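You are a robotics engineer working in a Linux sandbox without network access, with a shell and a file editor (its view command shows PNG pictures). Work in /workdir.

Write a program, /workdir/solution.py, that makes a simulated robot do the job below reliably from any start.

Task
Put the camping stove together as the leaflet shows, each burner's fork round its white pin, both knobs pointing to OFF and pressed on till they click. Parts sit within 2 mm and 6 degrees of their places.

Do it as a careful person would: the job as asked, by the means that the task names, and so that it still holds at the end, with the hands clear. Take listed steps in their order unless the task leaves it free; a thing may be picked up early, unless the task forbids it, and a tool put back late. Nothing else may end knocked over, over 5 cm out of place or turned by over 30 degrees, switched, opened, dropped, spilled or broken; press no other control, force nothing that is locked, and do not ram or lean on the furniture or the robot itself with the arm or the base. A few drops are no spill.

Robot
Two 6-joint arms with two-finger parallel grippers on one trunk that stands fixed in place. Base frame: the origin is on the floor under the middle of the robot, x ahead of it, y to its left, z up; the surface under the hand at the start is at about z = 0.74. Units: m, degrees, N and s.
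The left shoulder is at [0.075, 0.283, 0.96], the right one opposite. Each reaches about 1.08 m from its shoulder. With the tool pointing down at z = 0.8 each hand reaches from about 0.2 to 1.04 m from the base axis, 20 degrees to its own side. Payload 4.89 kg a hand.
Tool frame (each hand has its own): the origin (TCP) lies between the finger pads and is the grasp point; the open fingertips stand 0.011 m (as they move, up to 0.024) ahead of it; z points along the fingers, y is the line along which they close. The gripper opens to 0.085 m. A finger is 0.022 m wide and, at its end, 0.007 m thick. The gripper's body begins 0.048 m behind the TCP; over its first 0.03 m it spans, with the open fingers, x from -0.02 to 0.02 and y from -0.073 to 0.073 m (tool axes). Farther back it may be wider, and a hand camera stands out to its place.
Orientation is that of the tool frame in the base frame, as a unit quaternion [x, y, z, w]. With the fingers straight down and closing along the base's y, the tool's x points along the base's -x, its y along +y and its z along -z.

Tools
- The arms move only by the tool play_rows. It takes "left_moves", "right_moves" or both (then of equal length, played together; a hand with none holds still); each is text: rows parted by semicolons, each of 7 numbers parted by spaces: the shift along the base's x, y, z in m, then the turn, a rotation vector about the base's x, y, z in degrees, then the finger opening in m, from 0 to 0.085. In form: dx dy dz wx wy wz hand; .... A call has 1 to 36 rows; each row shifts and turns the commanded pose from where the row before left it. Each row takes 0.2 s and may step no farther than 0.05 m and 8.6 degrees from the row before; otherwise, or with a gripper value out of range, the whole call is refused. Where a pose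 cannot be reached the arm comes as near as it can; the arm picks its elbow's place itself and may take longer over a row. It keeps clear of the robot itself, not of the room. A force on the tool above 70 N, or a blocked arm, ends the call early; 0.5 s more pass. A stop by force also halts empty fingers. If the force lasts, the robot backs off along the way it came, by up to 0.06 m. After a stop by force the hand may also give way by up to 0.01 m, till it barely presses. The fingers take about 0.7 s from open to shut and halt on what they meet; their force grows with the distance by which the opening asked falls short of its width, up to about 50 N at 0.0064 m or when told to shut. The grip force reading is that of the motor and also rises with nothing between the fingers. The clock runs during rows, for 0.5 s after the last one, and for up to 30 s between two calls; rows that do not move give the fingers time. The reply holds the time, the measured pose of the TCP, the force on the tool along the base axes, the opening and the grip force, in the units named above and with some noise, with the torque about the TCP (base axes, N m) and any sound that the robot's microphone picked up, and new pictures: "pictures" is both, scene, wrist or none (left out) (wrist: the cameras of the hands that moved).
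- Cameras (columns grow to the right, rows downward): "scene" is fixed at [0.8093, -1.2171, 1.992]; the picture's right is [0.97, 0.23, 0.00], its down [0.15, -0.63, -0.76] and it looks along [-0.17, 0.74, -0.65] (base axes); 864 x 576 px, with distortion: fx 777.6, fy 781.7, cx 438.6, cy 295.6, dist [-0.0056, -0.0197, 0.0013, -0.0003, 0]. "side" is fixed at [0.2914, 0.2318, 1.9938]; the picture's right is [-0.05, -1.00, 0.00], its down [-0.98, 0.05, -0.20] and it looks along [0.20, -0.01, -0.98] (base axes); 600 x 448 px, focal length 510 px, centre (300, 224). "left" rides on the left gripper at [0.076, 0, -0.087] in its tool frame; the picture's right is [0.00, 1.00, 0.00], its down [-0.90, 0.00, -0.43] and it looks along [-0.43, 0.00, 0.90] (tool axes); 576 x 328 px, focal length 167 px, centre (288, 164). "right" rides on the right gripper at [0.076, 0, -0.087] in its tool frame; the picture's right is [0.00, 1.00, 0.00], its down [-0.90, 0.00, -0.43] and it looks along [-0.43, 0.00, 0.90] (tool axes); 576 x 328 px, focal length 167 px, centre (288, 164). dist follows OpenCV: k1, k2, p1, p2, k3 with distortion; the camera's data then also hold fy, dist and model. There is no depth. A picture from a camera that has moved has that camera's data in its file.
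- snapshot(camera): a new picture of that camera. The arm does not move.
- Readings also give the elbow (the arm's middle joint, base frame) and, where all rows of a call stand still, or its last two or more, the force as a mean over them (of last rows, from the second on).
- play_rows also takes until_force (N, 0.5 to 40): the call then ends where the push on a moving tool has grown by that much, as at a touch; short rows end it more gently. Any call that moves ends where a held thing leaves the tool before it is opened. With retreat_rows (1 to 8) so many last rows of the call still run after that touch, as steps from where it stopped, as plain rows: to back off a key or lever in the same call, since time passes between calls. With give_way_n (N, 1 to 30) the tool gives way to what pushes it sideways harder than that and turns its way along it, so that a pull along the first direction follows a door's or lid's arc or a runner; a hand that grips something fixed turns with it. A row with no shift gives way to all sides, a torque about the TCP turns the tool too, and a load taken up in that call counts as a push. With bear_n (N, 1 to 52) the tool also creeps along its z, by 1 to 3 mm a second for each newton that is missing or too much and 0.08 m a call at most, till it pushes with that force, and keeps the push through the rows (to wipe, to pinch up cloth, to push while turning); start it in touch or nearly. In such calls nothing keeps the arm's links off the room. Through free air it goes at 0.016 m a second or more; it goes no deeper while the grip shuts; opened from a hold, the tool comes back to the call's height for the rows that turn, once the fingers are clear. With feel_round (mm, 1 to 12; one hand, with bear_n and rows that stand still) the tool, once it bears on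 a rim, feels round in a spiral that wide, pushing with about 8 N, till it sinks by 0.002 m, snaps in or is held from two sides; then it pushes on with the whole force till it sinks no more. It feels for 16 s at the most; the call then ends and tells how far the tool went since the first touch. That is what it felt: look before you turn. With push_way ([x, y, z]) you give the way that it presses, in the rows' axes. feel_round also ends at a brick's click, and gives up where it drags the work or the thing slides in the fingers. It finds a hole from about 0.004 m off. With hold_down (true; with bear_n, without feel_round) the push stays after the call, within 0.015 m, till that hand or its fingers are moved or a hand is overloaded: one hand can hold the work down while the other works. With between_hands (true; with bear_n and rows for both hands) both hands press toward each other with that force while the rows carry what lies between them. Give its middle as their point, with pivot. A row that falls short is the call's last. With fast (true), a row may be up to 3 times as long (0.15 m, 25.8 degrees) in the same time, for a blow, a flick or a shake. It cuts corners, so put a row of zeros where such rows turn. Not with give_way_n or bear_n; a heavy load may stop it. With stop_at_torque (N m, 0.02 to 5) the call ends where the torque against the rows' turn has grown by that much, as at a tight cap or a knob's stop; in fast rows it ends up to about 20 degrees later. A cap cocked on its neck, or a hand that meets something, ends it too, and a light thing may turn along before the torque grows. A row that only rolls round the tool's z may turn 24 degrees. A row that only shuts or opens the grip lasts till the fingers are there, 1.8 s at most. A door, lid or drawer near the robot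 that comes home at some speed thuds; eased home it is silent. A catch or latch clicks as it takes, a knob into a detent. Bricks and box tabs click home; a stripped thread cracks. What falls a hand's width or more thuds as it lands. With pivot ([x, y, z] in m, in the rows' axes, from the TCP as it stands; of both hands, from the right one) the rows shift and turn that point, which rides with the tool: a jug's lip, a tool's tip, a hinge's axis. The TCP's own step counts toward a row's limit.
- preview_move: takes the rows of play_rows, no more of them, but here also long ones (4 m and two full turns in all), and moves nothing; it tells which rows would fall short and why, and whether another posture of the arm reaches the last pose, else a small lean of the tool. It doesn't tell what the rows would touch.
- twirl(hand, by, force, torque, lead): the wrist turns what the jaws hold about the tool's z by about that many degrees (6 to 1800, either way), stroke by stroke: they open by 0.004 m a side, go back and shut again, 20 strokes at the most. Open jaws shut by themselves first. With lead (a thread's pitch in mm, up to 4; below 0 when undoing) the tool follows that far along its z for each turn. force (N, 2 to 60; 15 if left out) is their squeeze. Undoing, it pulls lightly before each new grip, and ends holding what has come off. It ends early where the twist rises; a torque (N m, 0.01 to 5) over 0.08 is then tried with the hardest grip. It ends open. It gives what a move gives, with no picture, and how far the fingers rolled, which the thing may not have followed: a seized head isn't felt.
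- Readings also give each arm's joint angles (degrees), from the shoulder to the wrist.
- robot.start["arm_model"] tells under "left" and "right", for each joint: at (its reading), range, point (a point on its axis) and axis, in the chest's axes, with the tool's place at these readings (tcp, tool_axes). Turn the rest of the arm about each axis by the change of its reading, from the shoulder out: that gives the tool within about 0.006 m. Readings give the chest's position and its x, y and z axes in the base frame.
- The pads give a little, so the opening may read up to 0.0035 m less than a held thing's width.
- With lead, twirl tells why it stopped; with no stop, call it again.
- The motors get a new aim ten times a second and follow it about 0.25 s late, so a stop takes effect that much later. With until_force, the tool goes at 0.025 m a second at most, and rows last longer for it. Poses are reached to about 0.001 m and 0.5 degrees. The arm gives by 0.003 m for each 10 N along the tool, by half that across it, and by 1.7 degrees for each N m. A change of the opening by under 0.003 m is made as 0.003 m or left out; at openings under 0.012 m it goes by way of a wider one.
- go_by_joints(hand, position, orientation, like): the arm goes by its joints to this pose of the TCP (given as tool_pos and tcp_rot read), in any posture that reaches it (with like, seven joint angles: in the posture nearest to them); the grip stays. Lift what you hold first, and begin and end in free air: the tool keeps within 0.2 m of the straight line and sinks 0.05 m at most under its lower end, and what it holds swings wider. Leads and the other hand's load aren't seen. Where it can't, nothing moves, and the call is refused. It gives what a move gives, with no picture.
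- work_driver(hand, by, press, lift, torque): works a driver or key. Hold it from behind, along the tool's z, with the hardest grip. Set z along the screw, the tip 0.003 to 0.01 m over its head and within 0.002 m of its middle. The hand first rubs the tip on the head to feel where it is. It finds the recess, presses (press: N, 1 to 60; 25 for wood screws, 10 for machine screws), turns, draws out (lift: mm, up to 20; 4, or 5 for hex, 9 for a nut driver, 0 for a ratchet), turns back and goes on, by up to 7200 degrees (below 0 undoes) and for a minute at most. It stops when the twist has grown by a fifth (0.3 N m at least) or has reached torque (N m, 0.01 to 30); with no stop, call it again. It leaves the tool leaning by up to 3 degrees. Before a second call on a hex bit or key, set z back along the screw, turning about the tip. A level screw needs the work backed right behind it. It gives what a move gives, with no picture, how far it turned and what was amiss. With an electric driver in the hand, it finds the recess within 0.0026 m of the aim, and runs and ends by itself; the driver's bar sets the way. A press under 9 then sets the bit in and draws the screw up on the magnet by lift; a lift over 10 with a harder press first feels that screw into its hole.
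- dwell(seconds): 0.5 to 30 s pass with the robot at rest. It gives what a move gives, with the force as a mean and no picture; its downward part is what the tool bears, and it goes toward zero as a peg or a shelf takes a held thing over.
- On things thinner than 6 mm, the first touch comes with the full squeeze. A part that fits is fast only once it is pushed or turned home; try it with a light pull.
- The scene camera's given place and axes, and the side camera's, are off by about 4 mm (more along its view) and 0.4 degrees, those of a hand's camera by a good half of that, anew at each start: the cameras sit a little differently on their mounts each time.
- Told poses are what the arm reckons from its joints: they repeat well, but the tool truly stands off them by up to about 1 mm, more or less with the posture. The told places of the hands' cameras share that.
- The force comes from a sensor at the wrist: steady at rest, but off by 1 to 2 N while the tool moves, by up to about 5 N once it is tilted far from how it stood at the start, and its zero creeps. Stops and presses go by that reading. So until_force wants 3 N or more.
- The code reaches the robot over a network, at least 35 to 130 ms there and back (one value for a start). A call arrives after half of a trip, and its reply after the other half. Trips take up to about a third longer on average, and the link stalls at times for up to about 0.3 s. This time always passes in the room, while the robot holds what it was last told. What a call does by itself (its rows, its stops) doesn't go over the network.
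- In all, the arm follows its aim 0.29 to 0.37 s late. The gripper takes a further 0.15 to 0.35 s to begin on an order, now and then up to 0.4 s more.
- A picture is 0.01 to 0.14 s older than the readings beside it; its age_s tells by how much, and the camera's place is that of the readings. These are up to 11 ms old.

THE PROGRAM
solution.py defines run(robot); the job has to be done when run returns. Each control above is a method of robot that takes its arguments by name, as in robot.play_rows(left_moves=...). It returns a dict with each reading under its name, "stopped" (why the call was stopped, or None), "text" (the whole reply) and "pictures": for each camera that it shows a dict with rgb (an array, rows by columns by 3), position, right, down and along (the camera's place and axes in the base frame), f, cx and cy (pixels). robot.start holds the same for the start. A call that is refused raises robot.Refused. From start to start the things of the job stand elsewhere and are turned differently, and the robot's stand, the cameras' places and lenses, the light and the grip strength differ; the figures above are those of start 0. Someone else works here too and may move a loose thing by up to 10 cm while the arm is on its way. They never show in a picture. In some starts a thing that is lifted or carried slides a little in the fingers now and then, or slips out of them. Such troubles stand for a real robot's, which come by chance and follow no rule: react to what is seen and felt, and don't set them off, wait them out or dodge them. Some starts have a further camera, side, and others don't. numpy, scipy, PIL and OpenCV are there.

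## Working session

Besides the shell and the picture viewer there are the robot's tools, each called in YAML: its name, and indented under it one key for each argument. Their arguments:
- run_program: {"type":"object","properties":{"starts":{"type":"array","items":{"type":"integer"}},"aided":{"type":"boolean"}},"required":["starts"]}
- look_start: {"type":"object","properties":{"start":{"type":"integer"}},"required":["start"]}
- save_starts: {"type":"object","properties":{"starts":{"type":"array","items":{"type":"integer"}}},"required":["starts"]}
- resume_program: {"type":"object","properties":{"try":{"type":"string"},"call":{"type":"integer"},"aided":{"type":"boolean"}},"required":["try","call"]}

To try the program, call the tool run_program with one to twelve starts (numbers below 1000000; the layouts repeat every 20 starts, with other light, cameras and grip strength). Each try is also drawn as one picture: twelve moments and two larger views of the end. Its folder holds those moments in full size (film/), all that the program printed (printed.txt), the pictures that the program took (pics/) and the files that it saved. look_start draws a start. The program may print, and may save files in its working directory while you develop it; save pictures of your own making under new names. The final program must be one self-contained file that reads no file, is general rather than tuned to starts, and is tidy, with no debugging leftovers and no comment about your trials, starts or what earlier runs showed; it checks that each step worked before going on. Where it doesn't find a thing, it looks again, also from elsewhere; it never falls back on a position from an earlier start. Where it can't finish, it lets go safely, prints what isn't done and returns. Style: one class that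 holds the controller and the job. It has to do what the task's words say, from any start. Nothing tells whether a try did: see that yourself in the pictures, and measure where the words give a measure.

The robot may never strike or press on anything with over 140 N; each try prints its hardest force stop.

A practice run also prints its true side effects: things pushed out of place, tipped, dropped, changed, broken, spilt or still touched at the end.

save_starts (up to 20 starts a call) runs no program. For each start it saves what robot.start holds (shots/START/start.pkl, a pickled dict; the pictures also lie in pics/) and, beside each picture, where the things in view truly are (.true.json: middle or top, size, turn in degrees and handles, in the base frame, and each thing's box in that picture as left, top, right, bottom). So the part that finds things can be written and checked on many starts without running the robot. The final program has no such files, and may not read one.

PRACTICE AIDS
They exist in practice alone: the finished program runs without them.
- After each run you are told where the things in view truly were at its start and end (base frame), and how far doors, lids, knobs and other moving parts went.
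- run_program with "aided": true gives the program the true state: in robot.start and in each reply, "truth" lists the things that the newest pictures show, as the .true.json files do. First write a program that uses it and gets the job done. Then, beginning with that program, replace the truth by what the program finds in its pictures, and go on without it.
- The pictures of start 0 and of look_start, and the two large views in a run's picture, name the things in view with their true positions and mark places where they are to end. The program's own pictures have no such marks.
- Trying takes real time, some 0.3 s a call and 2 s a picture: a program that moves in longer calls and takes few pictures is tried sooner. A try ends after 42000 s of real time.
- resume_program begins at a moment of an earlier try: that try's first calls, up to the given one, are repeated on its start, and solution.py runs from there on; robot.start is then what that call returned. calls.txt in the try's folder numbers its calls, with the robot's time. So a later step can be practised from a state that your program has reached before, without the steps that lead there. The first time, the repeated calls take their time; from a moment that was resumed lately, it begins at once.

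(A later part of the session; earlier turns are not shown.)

```bash
cd /workdir; wc -l src/*.py; cat src/d_job.py | sed -n 1,420p
```

```text
  327 src/a_shapes.py
  418 src/b_vision.py
  233 src/c_plan.py
  575 src/d_job.py
 1553 total


# ---------------------------------------------------------------- the job

WIDE = 0.085
TOO_COSTLY = 28
# How far over its seat a part is lined up, in mm.
HOVER = {"drip ring": 40, "burner base": 18, "flame ring": 13, "burner top": 12,
         "pan support": 12, "gas knob": 20}
# Spots in the stove's frame: where the cameras look, where a fallen part may lean on a burner,
# and where a part may be set aside.
LOOKOUTS = [(x, side * y, -PLATE_HEIGHT) for side in (1, -1)
            for x, y in ((-0.21, 0.1), (-0.17, 0.38), (0.06, 0.42))]
PLATE_LOOKOUTS = [(-0.03, 0.1, 0), (-0.03, -0.1, 0)]
NOOKS = [(x, y, 0) for x in (-0.021, 0.021) for y in (-0.121, -0.079, 0.079, 0.121)]
SPARE_SPOTS = [(x, y, -PLATE_HEIGHT) for x in (-0.21, -0.17, -0.11, -0.04, 0.03)
               for y in np.arange(-0.42, 0.43, 0.04)]


class StoveAssembly:
    """Moves the two arms, keeps track of what lies where, and fits the parts in order."""

    def __init__(self, robot):
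        self.robot = robot
        self.reading = robot.start
        self.base = {hand: np.array(robot.start["arm_model"][hand]["point"][0])
                     + robot.start["chest position"] for hand in HANDS}
        self.opening = dict.fromkeys(HANDS, WIDE)
        self.fix = dict.fromkeys(HANDS, np.eye(4))
        self.offset = dict.fromkeys(HANDS, np.zeros(3))
        self.stove = None
        self.table = TABLE_Z
        self.loose = []
        self.seated = {}
        self.doubts = collections.Counter()
        self.setbacks = 0
        self.random = np.random.default_rng(0)
        self.heard = ""

    # ------------------------------------------------------------ moving

    def tool(self, hand):
        pose = shift(*self.reading[hand + "_tool_pos"] + self.offset[hand])
        pose[:3, :3] = Rotation.from_quat(self.reading[hand + "_tcp_rot"]).as_matrix()
        return pose

    def gap(self, hand):
        return max(self.reading[hand + "_opening"], 0)

    def move(self, hand, *goals, opening=None, stride=0.04, wait=0, pictures="none", **guards):
        """Plays the way through the goals; tells whether it ran to its end."""
        if opening is not None:
            self.opening[hand] = opening
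        poses = path(self.base[hand], [self.tool(hand), *goals], stride)
        rows = rows_of(poses + poses[-1:] * wait, self.opening[hand])
        for first in range(0, len(rows), 36):
            try:
                self.reading = self.robot.play_rows(
                    **{hand + "_moves": ";".join(rows[first:first + 36])}, **guards,
                    pictures=pictures if first + 36 >= len(rows) else "none")
            except self.robot.Refused:
                self.reading = {**self.reading, "pictures": None}
                return False
            self.heard += str(self.reading.get("heard") or "")
            if self.reading["stopped"]:
                return False
        return True

    def align(self, hand, goal):
        """Moves to the goal, and again while the joints' friction leaves the tool off it."""
        for _ in range(3):
            if not self.move(hand, goal, until_force=10) or apart(self.tool(hand), goal) < 0.5 * MM:
                break

    def lower(self, hand, z, forces=(5, 10), slack=2 * MM):
        """Goes straight down till it meets something; tells whether that was at the height z."""
        for force in forces:
            self.move(hand, raised(self.tool(hand), z - 4 * MM), stride=0.004, until_force=force)
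            if self.tool(hand)[2, 3] < z + slack:
                return True
        return False

    def look(self, hand, *goals, **options):
        """Moves through the goals and takes a picture with that hand's camera."""
        self.move(hand, *goals, wait=1, pictures="wrist", **options)
        picture = (self.reading.get("pictures") or {}).get(hand)
        if picture is None or self.reading["stopped"]:
            picture = self.robot.snapshot(camera=hand)["pictures"][hand]
        return self.view(hand, picture)

    def view(self, hand, picture):
        return make_view(picture, self.tool(hand), self.gap(hand), self.fix[hand],
                         self.offset[hand])

    def headroom(self, hand, tools, points):
        """How far, at the least, the arm stays above all known things in these poses."""
        points = arm_points(self.base[hand], tools, points)
        heights = relief(self.stove, self.bodies())[-1][map_cells(points)]
        return (points[..., 2] - np.maximum(heights, self.table)).min()

    def route(self, hand, goal, start=None, load=None):
        """Waypoints to the goal: over all known things, and in front of the leaflet."""
        start = self.tool(hand) if start is None else start
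        corners = [start, goal]
        for pose in (start, goal) if apart(start, goal) > 0.06 else ():
            behind = (inverse(self.stove) @ pose)[0, 3] - 0.03
            if behind > 0.03:
                corners.insert(-1, shift(*-behind * self.stove[:3, 0]) @ pose)
        level = np.array(path(self.base[hand], [raised(pose, 0) for pose in corners], 0.01))
        if load is None:
            z = max(0.034 - self.headroom(hand, level, hand_points(WIDE)),
                    np.clip(goal[2, 3], self.table + 0.11, self.table + 0.2))
        else:
            sag = 0.13 * np.linalg.norm(load[:, :2], axis=1).max()
            z = 0.014 + sag - self.headroom(hand, level, np.vstack([hand_points(0.06), load]))
        return [raised(pose, max(z, pose[2, 3])) for pose in corners] + [goal]

    def reachable(self, hand, goals):
        poses = path(self.base[hand], [self.tool(hand), *goals], 0.25, 50, pause=0)
        rows = ";".join(rows_of(poses, self.opening[hand]))
        try:
            return "fall short" not in self.robot.preview_move(**{hand + "_moves": rows})["text"]
        except self.robot.Refused:
            return False

    def park(self, hand):
        x, y, _ = self.base[hand]
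        goal = shift(x + 0.33, y + 0.22 * np.sign(y), self.table + 0.36) @ POINT_DOWN
        if np.linalg.norm(self.tool(hand)[:3, 3] - goal[:3, 3]) > 0.03:
            self.move(hand, *self.route(hand, goal))

    def make_room(self, hand):
        self.park(HANDS[1 - HANDS.index(hand)])

    def look_at(self, spot, hands=HANDS, distance=0.2, turned=0):
        """A picture of a spot, by the hand and from the side that suit best."""
        tools = np.array([shift(*spot) @ turn("z", yaw + turned) @ turn("y", lean) @ POINT_DOWN
                          @ shift(-0.045, 0, -distance)
                          for yaw in (0, -30, 30) for lean in (10, 0, 20, -10, -25)])
        crowded = crowding(relief(self.stove, self.bodies()), self.stove,
                           carry(tools, hand_points(WIDE)))
        costs = np.array([crowded + strain(self.base[hand], tools) for hand in hands])
        best, pick = np.unravel_index((costs + 0.02 * np.arange(len(tools))).argmin(), costs.shape)
        hand = hands[best]
        self.make_room(hand)
        goal = within_reach(self.base[hand], tools[pick])
        while trespass(self.stove, carry(goal, hand_points(WIDE))) > 0.02:
            goal[:3, 3] -= 0.01 * self.stove[:3, 0]
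        goal[2, 3] += max(0.025 - self.headroom(hand, goal, hand_points(WIDE)), 0)
        return self.look(hand, *self.route(hand, goal), opening=WIDE)

    def look_round(self, spot):
        """Yields pictures of a spot from above and from three sides."""
        for step in ((0, 0), (0, 0.1), (0, -0.1), (-0.09, 0)):
            yield self.look_at(spot + self.stove[:3, :2] @ step, distance=0.09)

    # ------------------------------------------------------------ finding the stove

    def spot_stove(self, view):
        """The best fit of the stove anywhere in the picture."""
        plate = self.table + PLATE_HEIGHT
        plane = from_above(view, plate + 3 * MM, view.camera[:3, 3] + (0.15, 0, 0), 0.55, 3 * MM)
        guesses = sweep(plane, STOVE, plate, range(-180, 180, 3), count=2)
        guesses += [pose @ shift(-0.042) @ turn("z", 180) for pose in guesses]
        return max((self.close_in(view, pose) for pose in guesses), key=lambda seen: seen.match)

    def close_in(self, view, pose):
        """The fit of the stove from a pose that may be a centimetre off."""
        steps = np.arange(-10, 11, 2.5) * MM
        pose = search(view, STOVE, pose, {0: steps, 1: steps, 2: steps[1::3],
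                                          5: np.arange(-1.5, 2, 1.5) * DEG})[0]
        return fit([view], STOVE, pose, spread(5, 5, 5, 1, 1, 2))

    def find_stove(self):
        pictures = self.robot.start["pictures"]
        views = itertools.chain(
            (self.view(hand, pictures[hand]) for hand in HANDS if hand in pictures),
            (self.look(hand, raised(self.tool(hand), z), shift(x, y, z) @ POINT_DOWN, opening=WIDE)
             for x in (0.5, 0.7, 0.4) for z in (self.table + 0.32,)
             for hand, y in (("left", 0.2), ("right", -0.25), ("left", 0.5), ("right", 0.0))))
        for view in views:
            seen = self.spot_stove(view)
            if seen.match > 0.28 and seen.share > 0.4:
                self.stove = upright(seen.pose)
                return
        raise RuntimeError("the stove was not found")

    def calibrate(self, hand):
        """Learns where the hand's camera truly sits, from views of the bare stove."""
        self.make_room(hand)
        known = self.stove
        spot = self.stove @ shift(-0.04, 0.03 * np.sign(self.base[hand][1]), 0.1)
        sightings = []
        for yaw, lean in ((0, 0), (0, 25), (75, 10), (0, -25), (-75, 10), (30, -15), (-30, 20)):
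            pose = shift(*spot[:3, 3]) @ turn("z", yaw) @ turn("y", lean) @ POINT_DOWN
            view = self.look(hand, *self.route(hand, within_reach(self.base[hand], pose)),
                             opening=WIDE)
            seen = self.close_in(view, self.stove) if sightings else self.spot_stove(view)
            if seen.match > 0.35:
                sightings.append((view, seen))
                self.fix[hand], stove = hand_eye(sightings, upright(seen.pose))
                self.stove = upright(stove)
            if len(sightings) == 5:
                break
        if len(sightings) < 3:
            raise RuntimeError(f"the {hand} camera does not make out the stove")
        if hand != HANDS[0]:
            self.offset[hand] = known[:3, 3] - self.stove[:3, 3]
            self.stove = known
        self.table = self.stove[2, 3] - PLATE_HEIGHT

    def follow_stove(self, view, covers=()):
        """Measures the stove anew; it may have been shifted."""
        covers = [*self.on_stove(), *covers]
        seen = fit([view], STOVE, self.stove, spread(3, 3, 0.7, 0.05, 0.05, 1), covers=covers)
        if seen.match < 0.25:
            seen = max(seen, self.spot_stove(view), key=lambda seen: seen.match)
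        if seen.match > 0.25:
            self.stove = upright(seen.pose)

    # ------------------------------------------------------------ finding the parts

    def fitted(self, without=None):
        """Shape and pose, in the stove's frame, of all that stands on the stove."""
        return ([(MOUNTS[size], shift(0, y * MM, 0)) for size, y in BURNER_Y.items()]
                + [body for name, body in self.seated.items() if name != without])

    def on_stove(self):
        return [(shape, self.stove @ pose) for shape, pose in self.fitted()]

    def bodies(self, without=None):
        """Shape and pose of all that stands on the stove or lies on the table."""
        return self.on_stove() + [(seen.shape, seen.pose) for seen in self.loose
                                  if seen is not without]

    def forget(self, seen):
        self.loose = [other for other in self.loose if other is not seen]

    def stands(self, seen):
        return tilt_of(seen.pose) < 0.6 and abs(seen.pose[2, 3] - self.table) < 4 * MM

    def wanted(self, shape):
        return sum(other is shape and name not in self.seated for name, other, _ in STEPS)

    def scan(self, view, centre, span):
        """Renews what is known of the parts that stand on the table within span of a centre."""
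        view = masked(view, [carry(self.stove, STOVE_BODY)])
        sightings = [measure_upright(view, shape, pose, self.table) for shape, pose in hints(
            view, filter(self.wanted, SHAPES), self.table, centre, span)]
        sightings = [seen for seen in sightings if free_table(self.stove, seen.pose[:3, 3])]
        for seen in self.loose:
            in_view = (abs(seen.pose[:2, 3] - centre[:2]).max() < span - seen.shape.radius
                       and in_sight(view, carry(seen.pose, seen.shape.points), []).mean() > 0.8)
            sightings.append(
                measure_upright(view, seen.shape, seen.pose, self.table) if in_view else seen)
        self.loose = distinct(filter(convincing, sightings))

    def survey(self, hand):
        """Looks over the table on one hand's side of the stove."""
        for lookout in LOOKOUTS:
            if lookout[1] * self.base[hand][1] > 0:
                spot = carry(self.stove, lookout)
                self.scan(self.look_at(spot, (hand,)), spot, 0.26)

    def make_out(self, views, shape, spot):
        """The likeliest way in which a part lies near a spot, on the stove or on the table."""
        spot = np.r_[spot[:2], ground(self.stove, spot)]
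        if spot[2] < self.stove[2, 3]:
            views = [masked(view, [carry(self.stove, STOVE_BODY)]) for view in views]
        bodies = self.bodies()
        heights = relief(self.stove, bodies)[1]
        sightings = rummage(views, shape, spot, bodies)
        for seen in sightings:
            seen.score *= credence(seen, self.stove, bodies, heights)
        return max(sightings, key=lambda seen: seen.score)

    def leads(self, shape, centre, turned):
        """What may be a missing part in a new picture of the place round a centre, best first."""
        view = self.look_at(centre, distance=self.table + 0.21 - centre[2], turned=turned)
        known = [seen.pose for seen in self.loose] + [
            pose for other, pose in self.on_stove() if other is shape]
        spots = [spot for spot in carry(self.stove, NOOKS) if np.linalg.norm(spot - centre) < 0.15]
        for level, possible in ((self.table, free_table), (self.stove[2, 3], over_plate)):
            spots += [pose[:3, 3] for _, pose in hints(view, [shape], level, centre, 0.22)
                      if possible(self.stove, pose[:3, 3])
                      and all(apart(pose, other) > 0.012 for other in known)]
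        return distinct(self.make_out([view], shape, spot) for spot in spots)

    def examine(self, lead):
        """What pictures from several sides make of a lead."""
        middle = carry(lead.pose, (0, 0, lead.shape.height / 2))
        self.loose.append(lead)
        views = list(self.look_round(middle))
        self.forget(lead)
        seen = self.make_out(views, lead.shape, middle)
        if tilt_of(seen.pose) < 20 and seen.pose[2, 3] < self.table + 5 * MM:
            level = measure_upright(views[0], seen.shape, seen.pose, self.table)
            if level.score > 0.8 * seen.score:
                return level
        return seen

    def hunt(self, shape, near):
        """Finds a part that has gone astray: first near a spot, then farther and farther off."""
        lookouts = sorted(carry(self.stove, LOOKOUTS + PLATE_LOOKOUTS),
                          key=lambda spot: np.linalg.norm(spot[:2] - near[:2]))
        for (least, turned), centre in itertools.product(
                ((0.42, 0), (0.22, 45)), (np.r_[near[:2], ground(self.stove, near)], *lookouts)):
            for lead in self.leads(shape, centre, turned)[:3]:
                seen = self.examine(lead) if lead.score > least else lead
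                if seen.score > least and convincing(seen):
                    return seen
        raise RuntimeError(f"a {shape.kind} cannot be found")

    # ------------------------------------------------------------ handling

    def plan(self, seen, seats, ways):
        """Hand, grasp and tool poses that take a part most safely to one of the seats."""
        maps = relief(self.stove, self.bodies(without=seen))

        def costs(hand, grasp, poses):
            base, tools = self.base[hand], poses @ grasp.tool
            cost = strain(base, tools) + self.random.uniform(0, self.setbacks, len(tools))
            fair = cost < TOO_COSTLY
            if fair.any():
                cost[fair] += crowding(maps, self.stove,
                                       arm_points(base, tools[fair], hand_points(grasp.opening)))
            return cost

        lying, plans = alike(seen.shape, seen.pose), []
        for grasp, hand in itertools.product(ways, HANDS):
            take = costs(hand, grasp, lying)
            plans += [SimpleNamespace(cost=grasp.cost + take[i], hand=hand, grasp=grasp,
                                      take=lying[i] @ grasp.tool)
                      for i in take.argsort()[:3] if take[i] < TOO_COSTLY]
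        plans = sorted(plans, key=lambda plan: plan.cost)[:200]
        for plan in plans:
            put = costs(plan.hand, plan.grasp, self.stove @ seats @ plan.grasp.rest)
            plan.seat = seats[put.argmin()] @ plan.grasp.rest
            plan.cost += put.min() if put.min() < TOO_COSTLY else np.inf
        for plan in sorted(plans, key=lambda plan: plan.cost)[:25]:
            if plan.cost == np.inf:
                break
            self.make_room(plan.hand)
            put = self.stove @ plan.seat @ plan.grasp.tool
            if self.reachable(plan.hand, self.route(plan.hand, plan.take)
                              + self.route(plan.hand, put, start=plan.take)):
                return plan
        return None

    def holds(self, plan):
        return abs(self.gap(plan.hand) - plan.grasp.width) < min(3.5 * MM, 0.6 * plan.grasp.width)

    def approach(self, shape, seat):
        """Brings a hand over a part for the seat, planning anew until it lies as planned."""
        for _ in range(5):
            surest = sorted((seen for seen in self.loose if seen.shape is shape),
                            key=lambda seen: -seen.score)[:self.wanted(shape)]
            if not surest:
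                break
            seen = min(surest, key=lambda seen: apart(seen.pose, self.stove @ seat))
            plan = self.plan(seen, alike(shape, seat), grasps(shape))
            spot = seen.pose[:3, 3]
            view = self.look_at(spot, (plan.hand,) if plan else HANDS, 0.1 + shape.height)
            self.scan(view, spot, 0.2)
            for now in self.loose:
                if now.shape is shape and agree(shape, now.pose, seen.pose, 8 * MM, 12):
                    if plan:
                        plan.take = planar(shape, seen.pose, now.pose) @ plan.take
                    return now, plan
        return None, None

    def grip(self, seen, plan):
        """Shuts the fingers on the part; returns its pose in the tool frame, or None."""
        hand, grasp, shape = plan.hand, plan.grasp, seen.shape
        way = way_out(plan.take)
        hover = shift(*(0.035 if self.stands(seen) else 0.06) * way) @ plan.take
        view = self.look(hand, *self.route(hand, hover), opening=grasp.opening)
        if self.stands(seen):
            now = measure_upright(view, shape, seen.pose, self.table)
            if now.score < 0.3 or not agree(shape, now.pose, seen.pose, 8 * MM, 12):
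                return None
            plan.take = planar(shape, seen.pose, now.pose) @ plan.take
        self.align(hand, shift(*0.028 * way) @ plan.take)
        self.move(hand, plan.take, stride=0.006, until_force=8)
        if np.linalg.norm(self.tool(hand)[:3, 3] - plan.take[:3, 3]) < 2.5 * MM:
            self.move(hand, opening=0, wait=2)
            if self.holds(plan):
                self.forget(seen)
                held = inverse(self.tool(hand)) @ plan.take @ inverse(grasp.tool)
                held[1, 3] = inverse(grasp.tool)[1, 3]
                return held
        self.let_go(plan)
        return None

    def lift(self, plan, height):
        """Lifts the held part a little; tells whether it came along freely."""
        free = self.move(plan.hand, shift(0, 0, height) @ self.tool(plan.hand), until_force=15)
        return free and self.holds(plan)

    def let_go(self, plan):
        """Opens the fingers, draws them out and takes a picture."""
        self.move(plan.hand, opening=plan.grasp.opening, wait=2)
        tool = self.tool(plan.hand)
        return self.look(plan.hand, shift(*0.04 * way_out(tool)) @ tool)

    def put_down(self, shape, plan, held, goal):
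        """Carries the held part to a tool pose at the table and lowers it there."""
        way = self.route(plan.hand, goal, load=carry(held, shape.hull))
        self.move(plan.hand, *way[:-1])
        if self.holds(plan):
            self.lower(plan.hand, goal[2, 3], slack=6 * MM)

    def place(self, shape, plan, held):
        """Carries the part to its seat and sets it in; tells whether it went all the way down."""
        hand, hover = plan.hand, HOVER[shape.kind] * MM
        goal = self.stove @ plan.seat @ inverse(held)
        aims = [(0, 0), (0, 0), (1.5, 0), (-1.5, 0), (0, 1.5), (0, -1.5)]
        for _ in range(12):
            above = shift(0, 0, hover + 8 * MM) @ goal
            if apart(self.tool(hand), goal) > 8 * MM:
```

```bash
cd /workdir; sed -n 420,580p src/d_job.py
```

```text
            if apart(self.tool(hand), goal) > 8 * MM:
                view = self.look(hand, *self.route(hand, above, load=carry(held, shape.hull))[:-1])
            else:
                view = self.look(hand, above, until_force=8)
            if not (aims and self.holds(plan)):
                break
            now, slid = in_hand(view, shape, held)
            held = now if slid else held
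            self.follow_stove(view, [(shape, view.tool @ now)])
            goal = self.stove @ plan.seat @ inverse(now)
            if apart(view.tool, goal) < 2.5 * MM and view.tool[2, 3] < goal[2, 3] + hover + 0.015:
                self.align(hand, shift(*np.multiply(aims.pop(0), MM), hover - 3 * MM) @ goal)
                if self.set_in(shape, hand, goal[2, 3]) and self.holds(plan):
                    return True
        return False

    def set_in(self, shape, hand, z):
        """Lowers the held part into its seat; a knob is pressed on till it clicks."""
        if shape is not KNOB:
            return self.lower(hand, z)
        self.heard = ""
        if not self.lower(hand, z, (5, 12, 20), 5 * MM):
            return False
        for force in (30, 52, 52):
            if not self.clicked():
                self.move(hand, wait=8, bear_n=force, push_way=[0, 0, -1])
        push = max(self.reading[hand + "_contact_force"][2], 0)
        self.move(hand, shift(0, 0, 0.42 * MM * push) @ self.tool(hand), stride=0.005)
        return self.clicked()

    def clicked(self):
        return "snap" in self.heard or "click" in self.heard

    # ------------------------------------------------------------ putting right

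    def free_spots(self, seen):
        """Spots on the table that have room for a part, the near and roomy ones first."""
        maps = relief(self.stove, self.bodies(without=seen))
        spots = np.array([shift(*spot) for spot in SPARE_SPOTS])
        rings = [carry(self.stove @ spots, circle(r, 5)[:, :3] * MM) for r in range(8, 120, 8)]
        free = [crowding(maps, self.stove, ring) < 2 for ring in rings]
        room = 8 * MM * np.cumprod(free, 0).sum(0)
        far = [apart(self.stove @ spot, seen.pose) for spot in spots]
        return [spots[i] for i in np.argsort(far - 4 * room) if room[i] > seen.shape.radius + 0.008]

    def set_aside(self, seen):
        """Stands a part on a free spot of the table; returns where it was last."""
        shape = seen.shape
        spots = self.free_spots(seen)[:27:3]
        ways = waist_grasps(shape) + ([] if shape is KNOB else grasps(shape))
        plan = spots and self.plan(seen, np.array(
            [spot @ turn("z", yaw) for spot in spots for yaw in range(0, 360, 30)]), ways)
        if not plan:
            raise RuntimeError(f"a {shape.kind} lies where it cannot be taken")
        held = self.grip(seen, plan)
        self.forget(seen)
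        if held is not None:
            if self.lift(plan, 0.07):
                self.put_down(shape, plan, held, self.stove @ plan.seat @ inverse(held))
            self.let_go(plan)
        return self.tool(plan.hand)[:3, 3]

    def recover(self, shape, near):
        """Finds a part that has gone astray and sees to it that it stands on the table."""
        for _ in range(7):
            seen = self.hunt(shape, near)
            self.loose.append(seen)
            if self.stands(seen):
                return
            near = self.set_aside(seen)
            self.setbacks += 1
        raise RuntimeError(f"a {shape.kind} has fallen and cannot be stood up")

    def sits(self, name, view=None):
        """Whether a fitted part is seen in its seat; while in doubt, more pictures are taken."""
        shape, seat = self.seated[name]
        middle = carry(self.stove @ seat, (0, 0, shape.height / 2))
        views = []
        for view in itertools.chain([view] if view else [], self.look_round(middle)):
            self.follow_stove(view)
            views.append(anchored(view, self.stove))
            seen = measure(views, shape, seat, spread(1, 1, 1, 2, 2, 3), self.fitted(without=name))
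            if (seen.score > 0.3 and agree(shape, seen.pose, seat, 1.8 * MM, 5)
                    and tilt_of(seen.pose) < 4 and abs(seen.pose[2, 3] - seat[2, 3]) < 2 * MM):
                return True
        return False

    def check(self, name, view=None):
        """Takes a part off again, twice at the most, if it does not sit; its support goes first."""
        if self.doubts[name] > 2 or self.sits(name, view):
            return
        self.doubts[name] += 1
        if self.doubts[name] <= 2:
            for other in (name.replace("burner top", "pan support"), name):
                if other in self.seated:
                    shape, seat = self.seated.pop(other)
                    self.recover(shape, (self.stove @ seat)[:3, 3])

    def review(self):
        """Checks the fitted parts that show; each of the first six steps' is hidden by the next."""
        for index, (name, _, _) in enumerate(STEPS):
            if name in self.seated and not (index < 6 and STEPS[index + 2][0] in self.seated):
                self.check(name)

    # ------------------------------------------------------------ the steps

    def install(self, name, shape, seat):
        """One attempt at a step; if it fails, the part is left standing on the table."""
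        seen, plan = self.approach(shape, seat)
        if plan is None:
            self.recover(shape, self.set_aside(seen) if seen else self.stove[:3, 3])
            return
        held = self.grip(seen, plan)
        if held is None:
            return
        placed = self.lift(plan, 0.015) and self.place(shape, plan, held)
        if not placed and self.holds(plan):
            self.put_down(shape, plan, held, plan.take)
        view = self.let_go(plan)
        if placed:
            self.seated[name] = shape, plan.seat
            self.check(name, view)
        else:
            self.recover(shape, view.tool[:3, 3])
            self.review()

    def assemble(self):
        """Works on the first step that is not done, until all are done and seen to hold."""
        attempts = collections.Counter()
        while len(self.seated) < len(STEPS):
            name, shape, seat = next(step for step in STEPS if step[0] not in self.seated)
            self.setbacks = attempts[name]
            attempts[name] += 1
            if attempts[name] > 9:
                raise RuntimeError(f"the {name} could not be fitted")
            self.install(name, shape, seat)
            if len(self.seated) == len(STEPS):
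                self.review()

    def run(self):
        try:
            self.find_stove()
            for hand in HANDS:
                self.calibrate(hand)
                self.survey(hand)
            self.assemble()
        except (RuntimeError, self.robot.Refused) as trouble:
            print("Stopped:", trouble)
        for hand in HANDS if self.stove is not None else ():
            self.park(hand)
        missing = [name for name, _, _ in STEPS if name not in self.seated or self.doubts[name] > 2]
        print("Not done: " + ", ".join(missing) if missing else "The stove is assembled.")


def run(robot):
    StoveAssembly(robot).run()
```

```bash
cd /workdir; grep -n -E "#1[6-9][0-9]|#2[0-4][0-9]" runs/018_start64/trace.txt | cut -c1-230 | head -90; cat runs/018_start64/printed.txt | tail -20
```

```text
143:  held #161 v60 [-0.  -0.2 -0.1  0.   0.1 -0.3]  (590.6 -1.2 875.2 y-44.5 t0.3) 
144:  follow #161 v60 (589.7 98.8 808.8 y-0.1 t0.0)
145:  held #162 v61 [-0.3 -0.1 -0.2  0.1  0.1 -0.4]  (590.0 -1.3 829.1 y-44.9 t0.2) 
146:  follow #162 v61 (589.3 99.0 808.6 y0.2 t0.0)
147:  down #164 v61 True 0.8 [-0.7, 0.4, 1.2]
148:  place #164 v61 True gap 4.8 (624.5 -33.8 871.0 y-45.0 t0.7)
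149:  follow #166 v62 (589.2 99.3 808.4 y0.3 t0.0)
150:  sits? #166 v62 pan support 1 [ 0.5 -0.   0.9 -0.1  0.1 -0.1] score 0.75 
151:== left gas knob #166 v62 t=434
152:  plan #168 v62 left cost 1.3 take (727.1 612.9 780.2 y123.3 t0.0) put (487.0 143.8 850.4 y0.3 t0.0) w9 rest 0
153:  scan #169 v63 knob 0.70 (728 612 y128)
154:  close #170 v64 (727.3 612.7 739.1 y122.6 t0.0) score 0.73 
155:  grip #173 v64 True gap 8.9
156:  held #175 v65 [-0.4  0.8 -0.1  0.  -0.  -0. ]  (487.7 143.5 877.2 y0.2 t0.1) 
157:  follow #175 v65 (588.9 99.5 810.2 y0.3 t0.0)
158:  held #176 v66 [-7.8  0.8  8.2  0.1  8.5 -0.3] SLID (489.3 144.4 832.0 y0.5 t8.5) 
159:  follow #176 v66 (589.0 99.5 810.3 y0.3 t0.0)
160:  held #177 v67 [-0.   0.2 -0.   0.   0.  -0. ]  (487.1 144.2 839.0 y0.5 t0.3) 
161:  follow #177 v67 (588.8 99.3 810.3 y0.2 t0.0)
162:  down #179 v67 True 4.7 [-0.2, 0.1, -0.4]
163:   #180 ["left joints allow a turn about the tool's z of: [190.0, -150.0]"] [([0.4755, 0.1419, 0.8639], [-8.5, 2.0, 31.1])]
164:   #181 ["left joints allow a turn about the tool's z of: [190.0, -150.0]"] [([0.4751, 0.1415, 0.863], [-13.8, 4.0, 53.0])]
165:   #182 ["left joints allow a turn about the tool's z of: [190.0, -150.0]"] [([0.4751, 0.1414, 0.8629], [-12.8, 3.9, 50.6])]
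166:   SHORT #183 v67 left (475.9 141.8 863.3 y-0.1 t8.6) (475.1 141.4 884.2 y-0.1 t9.7) []
167:  held #184 v68 [-0.1  0.1 -0.   0.   0.  -0. ]  (487.1 144.6 838.7 y0.1 t0.2) 
168:  follow #184 v68 (588.8 99.5 810.4 y0.2 t0.0)
169:  down #188 v68 True 4.0 [-0.2, -0.5, -0.1]
170:   #189 ["left joints allow a turn about the tool's z of: [190.0, -150.0]"] [([0.4752, 0.1429, 0.8633], [-8.1, 1.3, 29.2])]
171:   #190 ["left joints allow a turn about the tool's z of: [190.0, -150.0]"] [([0.4749, 0.1426, 0.8629], [-14.1, 4.1, 52.6])]
172:   #191 ["left joints allow a turn about the tool's z of: [190.0, -150.0]"] [([0.475, 0.1426, 0.8629], [-14.0, 4.0, 53.0])]
173:   SHORT #192 v68 left (475.6 142.8 863.2 y0.1 t8.7) (475.0 142.6 885.2 y-0.0 t9.8) []
174:  held #193 v69 [-0.   0.1 -0.   0.   0.  -0. ]  (486.6 144.5 839.3 y0.3 t0.2) 
175:  follow #193 v69 (588.7 99.5 810.4 y0.2 t0.0)
176:  down #195 v69 True 4.1 [-0.1, 0.1, -0.6]
177:   #196 ["left joints allow a turn about the tool's z of: [190.0, -150.0]"] [([0.4768, 0.143, 0.8634], [-6.8, 3.6, 30.9])]
178:   #197 ["left joints allow a turn about the tool's z of: [190.0, -150.0]"] [([0.4768, 0.1429, 0.8633], [-13.6, 4.7, 53.4])]
179:   #198 ["left joints allow a turn about the tool's z of: [190.0, -150.0]"] [([0.4768, 0.1428, 0.8633], [-12.1, 6.0, 52.7])]
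180:   SHORT #199 v69 left (477.8 143.2 863.2 y0.1 t8.5) (476.8 142.8 885.4 y-0.0 t9.8) []
181:  held #200 v70 [-0.2  0.3 -0.   0.   0.  -0. ]  (485.1 144.5 840.2 y0.3 t0.2) 
182:  follow #200 v70 (588.8 99.6 810.2 y0.3 t0.0)
183:  down #203 v70 True 3.9 [0.6, 0.0, -0.4]
184:   #204 ["left joints allow a turn about the tool's z of: [190.0, -150.0]"] [([0.4734, 0.1427, 0.863], [-8.6, 1.7, 29.3])]
185:   #205 ["left joints allow a turn about the tool's z of: [190.0, -150.0]"] [([0.473, 0.1424, 0.8626], [-14.7, 5.0, 52.6])]
186:   #206 ["left joints allow a turn about the tool's z of: [190.0, -150.0]"] [([0.4731, 0.1423, 0.8626], [-14.0, 4.8, 50.5])]
187:   SHORT #207 v70 left (473.7 142.6 863.0 y0.5 t8.6) (473.1 142.3 883.8 y0.5 t9.6) []
188:  held #208 v71 [-0.2  0.3 -0.   0.  -0.  -0. ]  (486.4 144.6 838.2 y0.1 t0.4) 
189:  follow #208 v71 (588.9 99.6 810.3 y0.3 t0.0)
190:  down #212 v71 True 3.9 [0.1, 0.0, 0.1]
191:   #213 ["left joints allow a turn about the tool's z of: [190.0, -150.0]"] [([0.4754, 0.1446, 0.8631], [-6.5, 3.8, 28.7])]
192:   #214 ["left joints allow a turn about the tool's z of: [190.0, -150.0]"] [([0.4754, 0.1445, 0.863], [-14.7, 4.8, 53.1])]
193:   #215 ["left joints allow a turn about the tool's z of: [190.0, -150.0]"] [([0.4755, 0.1443, 0.8629], [-12.9, 6.5, 52.2])]
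194:   SHORT #216 v71 left (476.1 144.3 863.1 y0.1 t8.7) (475.5 144.3 884.8 y0.1 t9.8) []
195:  held #217 v72 [-0.2  0.3 -0.   0.  -0.  -0. ]  (486.0 145.0 839.3 y0.3 t0.4) 
196:  follow #217 v72 (589.0 99.6 810.2 y0.2 t0.0)
197:  down #219 v72 True 3.8 [-0.2, 0.0, 0.1]
198:   #220 ["left joints allow a turn about the tool's z of: [190.0, -150.0]"] [([0.4754, 0.1414, 0.863], [-10.1, 4.0, 29.4])]
199:   #221 ["left joints allow a turn about the tool's z of: [190.0, -150.0]"] [([0.4749, 0.1407, 0.8629], [-15.7, 6.8, 53.2])]
200:   #222 ["left joints allow a turn about the tool's z of: [190.0, -150.0]"] [([0.4749, 0.1408, 0.8629], [-13.9, 5.1, 49.9])]
201:   SHORT #223 v72 left (475.6 141.5 863.0 y-0.1 t8.6) (474.9 140.8 883.9 y0.2 t9.8) []
202:  place #224 v73 False gap 8.9 (475.8 143.1 886.8 y-0.1 t8.6)
203:  down #227 v73 True -0.7 [0.0, 0.2, -0.4]
204:  HUNT #229 v74 gas knob [728.  611.9 819.7]
205:  make_out #230 v75 1 gas knob (707.5 610.6 755.0 y25.3 t66.6) score 0.39 
206:  make_out #230 v75 1 gas knob (728.3 610.1 743.1 y-31.6 t18.4) score 0.46 
207:  make_out #230 v75 1 gas knob (818.0 751.9 746.7 y0.0 t0.0) score 0.00 
208:  make_out #230 v75 1 gas knob (728.2 610.1 741.9 y141.2 t13.2) score 0.47 
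209:  make_out #230 v75 1 gas knob (727.0 609.9 744.7 y158.2 t21.4) score 0.44 
210:  make_out #230 v75 1 gas knob (728.1 610.0 741.7 y-44.3 t11.9) score 0.46 
211:  make_out #234 v79 4 gas knob (728.2 611.2 740.5 y139.2 t9.6) score 0.54 
212:  FOUND #234 v79 gas knob (728.7 611.2 739.2 y124.7 t0.0) score 0.69 stands rel [141.7 511.1 -71. ] 
213: review #234 v79
214:  follow #235 v80 (590.0 98.5 810.1 y0.1 t0.0)
215:  sits? #235 v80 large burner top 1 [-0.  -0.2 -0.7 -0.2  0.5 -0. ] score 0.82 
216:  follow #237 v81 (589.7 98.0 810.3 y0.0 t0.0)
217:  sits? #237 v81 small burner top 1 [-0.2  0.2 -0.5 -0.6 -0.5 -0. ] score 0.64 
218:  follow #239 v82 (590.2 98.6 810.2 y0.2 t0.0)
219:  sits? #239 v82 pan support 1 [ 0.  -0.6 -0.5 -0.   0.   0.3] score 0.75 
220:  follow #241 v83 (589.8 98.2 810.1 y-0.0 t0.0)
221:  sits? #241 v83 pan support 1 [ 0.6  0.9 -0.7 -0.2 -0.1 89.9] score 0.66 
222:== left gas knob #241 v83 t=639
223:  plan #243 v83 left cost 2.7 take (728.7 611.2 780.3 y124.7 t0.0) put (487.8 143.2 852.2 y-0.0 t0.0) w9 rest 0
224:  scan #244 v84 knob 0.72 (729 611 y125)
225:  close #245 v85 (728.0 611.9 739.1 y122.3 t0.0) score 0.73 
The stove is assembled.
```

```bash
cd /workdir; cat dev/t22.py; ls runs/018_start64/pics | sed -n 120,150p; grep -n "def in_hand" -A48 src/b_vision.py
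```

```text
exec(open('/workdir/dev/vt.py').read())
name,L=runs(sys.argv[1])[0]
ims=[]
for i in map(int,sys.argv[2:]):
    e=L[i]; v=LV(e); items=[]; n=e['notes']
    if 'held' in n: sh=SHAPE[e['part'].replace('large pan','pan').replace('small pan','pan').replace('left ','').replace('right ','')]; P=v.tool@n['held'][1]
    elif 'seat' in n: sh=SHAPE[n['seat'][0]]; P=e['stove']@n['seat'][2]
    elif 'upright' in n: sh=SHAPE[e['part'].replace('large pan','pan').replace('small pan','pan').replace('left ','').replace('right ','')]; P=n['upright']
    elif 'make_out' in n: sh=SHAPE[n['make_out'][-1][0]]; P=n['make_out'][-1][3]
    else: print('nothing',i); continue
    ims.append(draw(v,[],carry(P,(0,0,0.01)),sh.radius*1.9,300))
    ims.append(draw(v,[(sh,P)],carry(P,(0,0,0.01)),sh.radius*1.9,300))
sheet(ims,4)
183_left.png
188_left.json
188_left.png
192_right.json
192_right.png
193_right.json
193_right.png
199_right.json
199_right.png
200_right.json
200_right.png
204_right.json
204_right.png
207_left.json
207_left.png
209_left.json
209_left.png
214_left.json
214_left.png
215_left.json
215_left.png
216_left.json
216_left.png
224_left.json
224_left.png
234_left.json
234_left.png
241_left.json
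241_left.png
250_left.json
250_left.png
384:def in_hand(view, shape, held):
385-    """A held part's pose in the tool frame, and whether it has moved between the pads.
386-
387-    The plainest way to have moved is tried first; a freer one has to fit clearly better.
388-    """
389-    pose, pads = view.tool @ held, view.tool @ shift(0, 0, 0.015)
390-    firm, steps = spread(0.6, 0.7, 0.3, 0.15, 0.3, 0.3), np.arange(-8, 9) * MM
391-    ways = [(pads, {2: steps}, firm * (1, 1, 3, 1, 1, 1), 0.05),
392-            (pads, {0: steps[::2], 2: steps[::2], 4: np.arange(-18, 19, 3) * DEG},
393-             spread(2, 0.4, 1.5, 3 if shape.kind == "drip ring" else 0.5, 3, 1.5), 0.1)]
394-    if shape.kind == "burner base":
395-        ways.insert(0, (pose, {5: np.arange(-12, 13) * DEG}, firm * (0.5, 0.5, 1, 1, 0.5, 5), 0.02))
396-    best = still = fit([view], shape, pose, firm, pads)
397-    for frame, grid, doubt, margin in ways:
398-        starts = [best.pose, *search(view, shape, best.pose, grid, frame, keep=2)]
399-        moved = max((fit([view], shape, start, doubt, frame) for start in starts),
400-                    key=lambda seen: seen.match)
401-        best = moved if moved.match > best.match + margin else best
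402-    return inverse(view.tool) @ best.pose, best is not still
403-
404-
405-def hand_eye(sightings, stove):
406-    """The camera's correction and the stove's pose that best explain fits from several views."""
407-    noise = np.diag(spread(0.3, 0.3, 0.3, 0.08, 0.08, 0.08) ** 2)
408-    roots = [np.linalg.cholesky(inverse(inverse(seen.weight + np.eye(6)) + noise)).T
409-             for _, seen in sightings]
410-
411-    def errors(guess):
412-        fix, pose = nudge(guess[:6]), stove @ nudge(guess[6:])
413-        return np.concatenate([guess[:6] / spread(4, 4, 4, 0.4, 0.4, 0.4)] + [
414-            root @ step_of(inverse(seen.pose) @ view.camera @ inverse(view.told @ fix) @ pose)
415-            for root, (view, seen) in zip(roots, sightings)])
416-
417-    best = least_squares(errors, np.zeros(12), loss="soft_l1", x_scale=MM).x
418-    return nudge(best[:6]), stove @ nudge(best[6:])
```

```bash
cd /workdir; python3 dev/t22.py 018_start64 65 66 67 68 69 72 && echo ok
```

```text
ok
```

View /workdir/m.png

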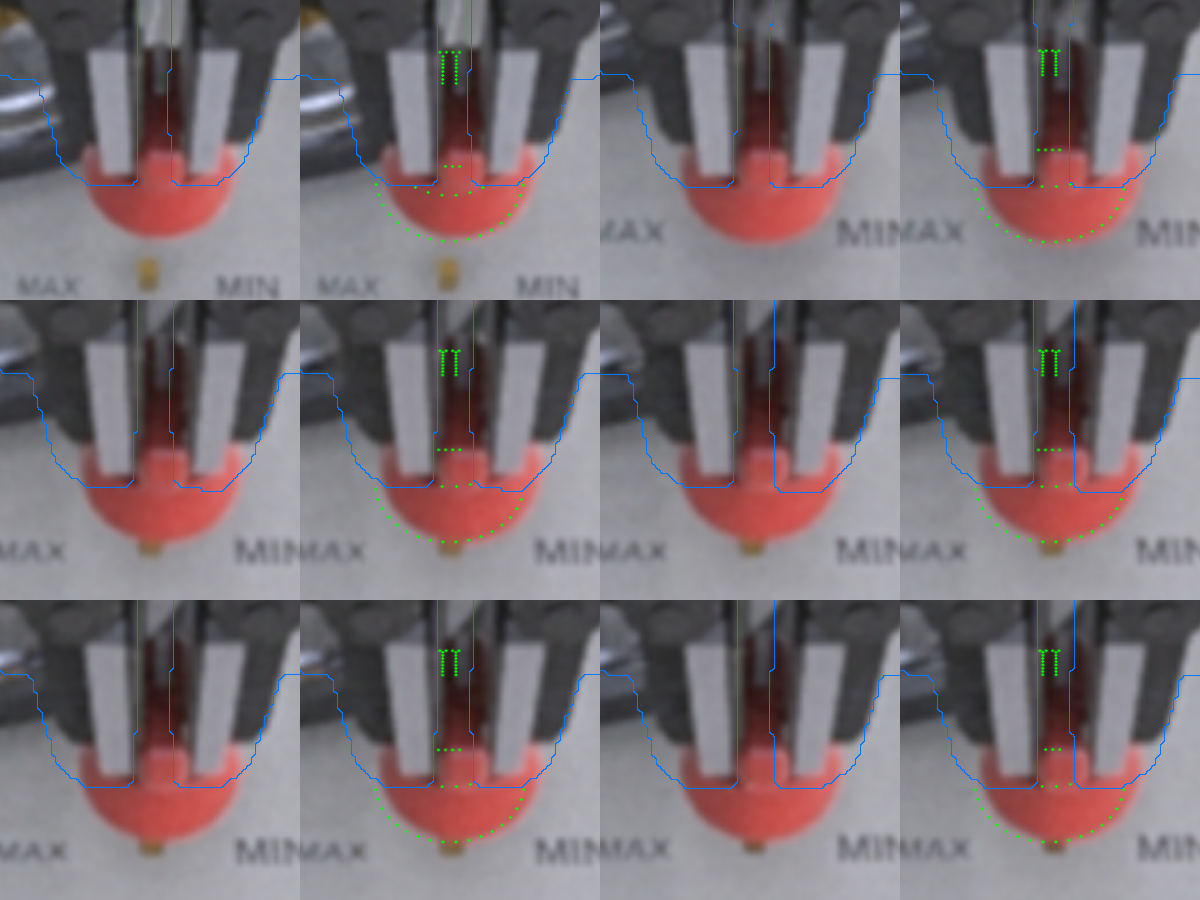

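```bash
cd /workdir; grep -E "held|cal|fix|offset" runs/018_start64/trace.txt | cut -c1-150 | head -70; cat dev/vt.py | head -60
```

```text
 calibrated left [ 1.2  2.1 -5.2 -0.2  0.1 -0.2] [0. 0. 0.] (589.9 99.1 809.2 y0.2 t0.0)
 calibrated right [-0.6 -1.  -3.1  0.1  0.1 -0.1] [-0.7  0.2 -0.8] (589.9 99.1 809.2 y0.2 t0.0)
  held #27 v19 [-0.2 -0.4 -0.1  0.1 -0.2  0. ]  (589.8 198.9 872.3 y0.0 t0.2) 
  held #28 v20 [-0.2 -0.5 -0.1  0.1 -0.3  0. ]  (589.7 198.0 858.1 y0.5 t0.3) 
  held #43 v24 [-0.8 -1.3 -0.3  0.2 -0.3 -0.1]  (590.3 -3.4 872.1 y0.4 t0.1) 
  held #44 v25 [-0.7 -1.5 -0.4  0.2 -0.2 -0.1]  (590.0 -0.3 858.1 y0.3 t0.1) 
  held #59 v29 [-2.  -0.8 -0.6 -0.1 -0.2 -0.4] SLID (590.6 196.9 863.8 y-179.4 t0.5) 
  held #60 v30 [ 0.2  0.1  0.1 -0.  -0.1  0.2]  (588.8 198.7 843.6 y179.9 t0.3) 
  held #75 v34 [ 0.9 -0.7  0.1 -0.  -0.1 -0. ]  (590.4 -1.6 861.9 y-179.5 t0.2) 
  held #76 v35 [ 0.8 -0.4  0.2 -0.  -0.   0. ]  (590.2 -2.0 843.8 y-179.6 t0.3) 
  held #91 v39 [ 0.6 -1.1  0.1  0.  -0.1 -0. ]  (589.8 197.0 860.7 y-0.1 t0.1) 
  held #104 v43 [-1.1 -1.6 -0.1  0.   0.  -0. ]  (591.4 -3.2 859.8 y-0.1 t0.1) 
  held #118 v47 [-0.1 -1.2 -0.   0.  -0.1 -0. ]  (589.0 197.4 865.7 y0.1 t0.4) 
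  held #133 v51 [ 0.  -0.6  0.1  0.   0.  -0. ]  (590.2 -1.9 865.1 y0.6 t0.4) 
  held #146 v55 [ 1.  -1.3  0.1 -0.   0.1 -0.3]  (590.1 197.3 884.1 y45.1 t0.2) 
  held #147 v56 [ 1.  -1.1  0.1 -0.   0.  -0.3]  (590.1 198.2 828.3 y45.1 t0.3) 
  held #161 v60 [-0.  -0.2 -0.1  0.   0.1 -0.3]  (590.6 -1.2 875.2 y-44.5 t0.3) 
  held #162 v61 [-0.3 -0.1 -0.2  0.1  0.1 -0.4]  (590.0 -1.3 829.1 y-44.9 t0.2) 
  held #175 v65 [-0.4  0.8 -0.1  0.  -0.  -0. ]  (487.7 143.5 877.2 y0.2 t0.1) 
  held #176 v66 [-7.8  0.8  8.2  0.1  8.5 -0.3] SLID (489.3 144.4 832.0 y0.5 t8.5) 
  held #177 v67 [-0.   0.2 -0.   0.   0.  -0. ]  (487.1 144.2 839.0 y0.5 t0.3) 
  held #184 v68 [-0.1  0.1 -0.   0.   0.  -0. ]  (487.1 144.6 838.7 y0.1 t0.2) 
  held #193 v69 [-0.   0.1 -0.   0.   0.  -0. ]  (486.6 144.5 839.3 y0.3 t0.2) 
  held #200 v70 [-0.2  0.3 -0.   0.   0.  -0. ]  (485.1 144.5 840.2 y0.3 t0.2) 
  held #208 v71 [-0.2  0.3 -0.   0.  -0.  -0. ]  (486.4 144.6 838.2 y0.1 t0.4) 
  held #217 v72 [-0.2  0.3 -0.   0.  -0.  -0. ]  (486.0 145.0 839.3 y0.3 t0.4) 
  held #252 v86 [-1.2 -1.  -0.2  0.  -0.1  0. ]  (489.2 141.9 878.9 y0.2 t0.3) 
  held #253 v87 [-0.3  0.8 -0.1  0.  -0.  -0. ]  (485.9 146.7 839.4 y0.3 t0.4) 
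  held #254 v88 [-0.8 -0.9 -0.1  0.  -0.1  0. ]  (488.1 141.9 839.7 y0.1 t0.5) 
  held #274 v93 [-0.3 -0.1 -0.  -0.  -0.  -0. ]  (486.1 54.3 857.2 y0.0 t0.1) 
  held #275 v94 [-0.7 -0.2 -0.1 -0.  -0.  -0. ]  (488.9 54.3 838.3 y0.0 t0.1) 
calls 296 pictures 101 time 795.8 real 1051 cpu 57
import sys,glob,pickle,time,json
sys.path.insert(0,'/workdir/dev')
from tools import load,sheet
exec(''.join(open(f).read() for f in sorted(glob.glob('/workdir/src/*.py'))))
np.set_printoptions(precision=2,suppress=True,linewidth=170)
def toolpose(pos,q):
    T=shift(*pos); T[:3,:3]=Rotation.from_quat(q).as_matrix(); return T
def V(p,fix=np.eye(4)):
    v=make_view(p,toolpose(p['tool_pos'],p['tcp_rot']),p['opening'],fix,np.zeros(3)); v.rgb=p['rgb']; return v
def draw(v,items,around=None,r=None,size=400,covers=()):
    if around is None: s=r or 2; M=np.array([[s,0,(s-1)/2],[0,s,(s-1)/2]],float); sz=(int(576*s),int(328*s))
    else:
        uv=project(v,np.array(around)); z=(np.array(around)-v.camera[:3,3])@v.camera[:3,2]
        s=size/2/(r*v.focal/max(z,0.02)); M=np.array([[s,0,size/2-s*uv[0]],[0,s,size/2-s*uv[1]]]); sz=(size,size)
    im=cv2.warpAffine(np.clip(255*(np.clip(v.image,0,9)/1.35)**0.8,0,255).astype(np.uint8),M,sz,flags=cv2.INTER_CUBIC)
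    m=cv2.warpAffine((v.clear<1).astype(np.uint8),M,sz)
    im[cv2.morphologyEx(m,cv2.MORPH_GRADIENT,np.ones((2,2)))>0]=(0,120,255)
    cols=[(0,255,0),(255,0,255),(0,255,255),(255,255,0)]
    for i,(sh,pose) in enumerate(items):
        P=carry(pose,sh.points); seen=in_sight(v,P,[(sh,pose),*covers])
        for q in project(v,P[seen])*s+M[:,2]:
            cv2.circle(im,(int(q[0]*16),int(q[1]*16)),13,cols[i%4],-1,cv2.LINE_AA,4)
    return np.ascontiguousarray(im[::-1,::-1])
def mounts(S): return [(MOUNTS[k],S@shift(0,y*MM,0)) for k,y in BURNER_Y.items()]
def show(d): return np.r_[d[:3]/MM,d[3:]/DEG]
from lay import things
SHAPE={n:s for n,s,_ in STEPS}; SHAPE['pan support']=SUPPORT; SHAPE['gas knob']=KNOB
def true_pose(t):
    sh=SHAPE[t['name']]; c=np.array(t['centre'][:2]); yaw=t['yaw']
    if sh.kind=='burner base': yaw-=90; c=c-0.006*np.array([np.cos(yaw*DEG),np.sin(yaw*DEG)])
    if sh.kind=='gas knob': yaw+=90
    if sh.kind=='pan support': yaw+=45
    return shift(*c,t['foot_top_z'][0])@turn('z',yaw)
def start_view(i,h):
    s=pickle.load(open(f'/workdir/shots/{i}/start.pkl','rb'))
    v=make_view(s['pictures'][h],toolpose(s[h+'_tool_pos'],s[h+'_tcp_rot']),s[h+'_opening'],np.eye(4),np.zeros(3)); v.rgb=s['pictures'][h]['rgb']; return v
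def true_stove(T):
    t=[t for t in T if t['name']=='camping stove'][0]
    return shift(t['centre'][0]+0.013,t['centre'][1],0.81)
def LV(e,fix=None):
    p=dict(e['picture']); p['rgb']=cv2.imdecode(e['png'],1)
    v=make_view(p,e['tool'],e['opening'],e['fix'] if fix is None else fix,e.get('offset',np.zeros(3))); v.rgb=p['rgb']; return v
def runs(*pats):
    return [(d.split('/')[-1],pickle.load(open(d+'/log.pkl','rb'))) for p in pats for d in sorted(glob.glob(f'/workdir/runs/{p}*')) if glob.glob(d+'/log.pkl')]
```

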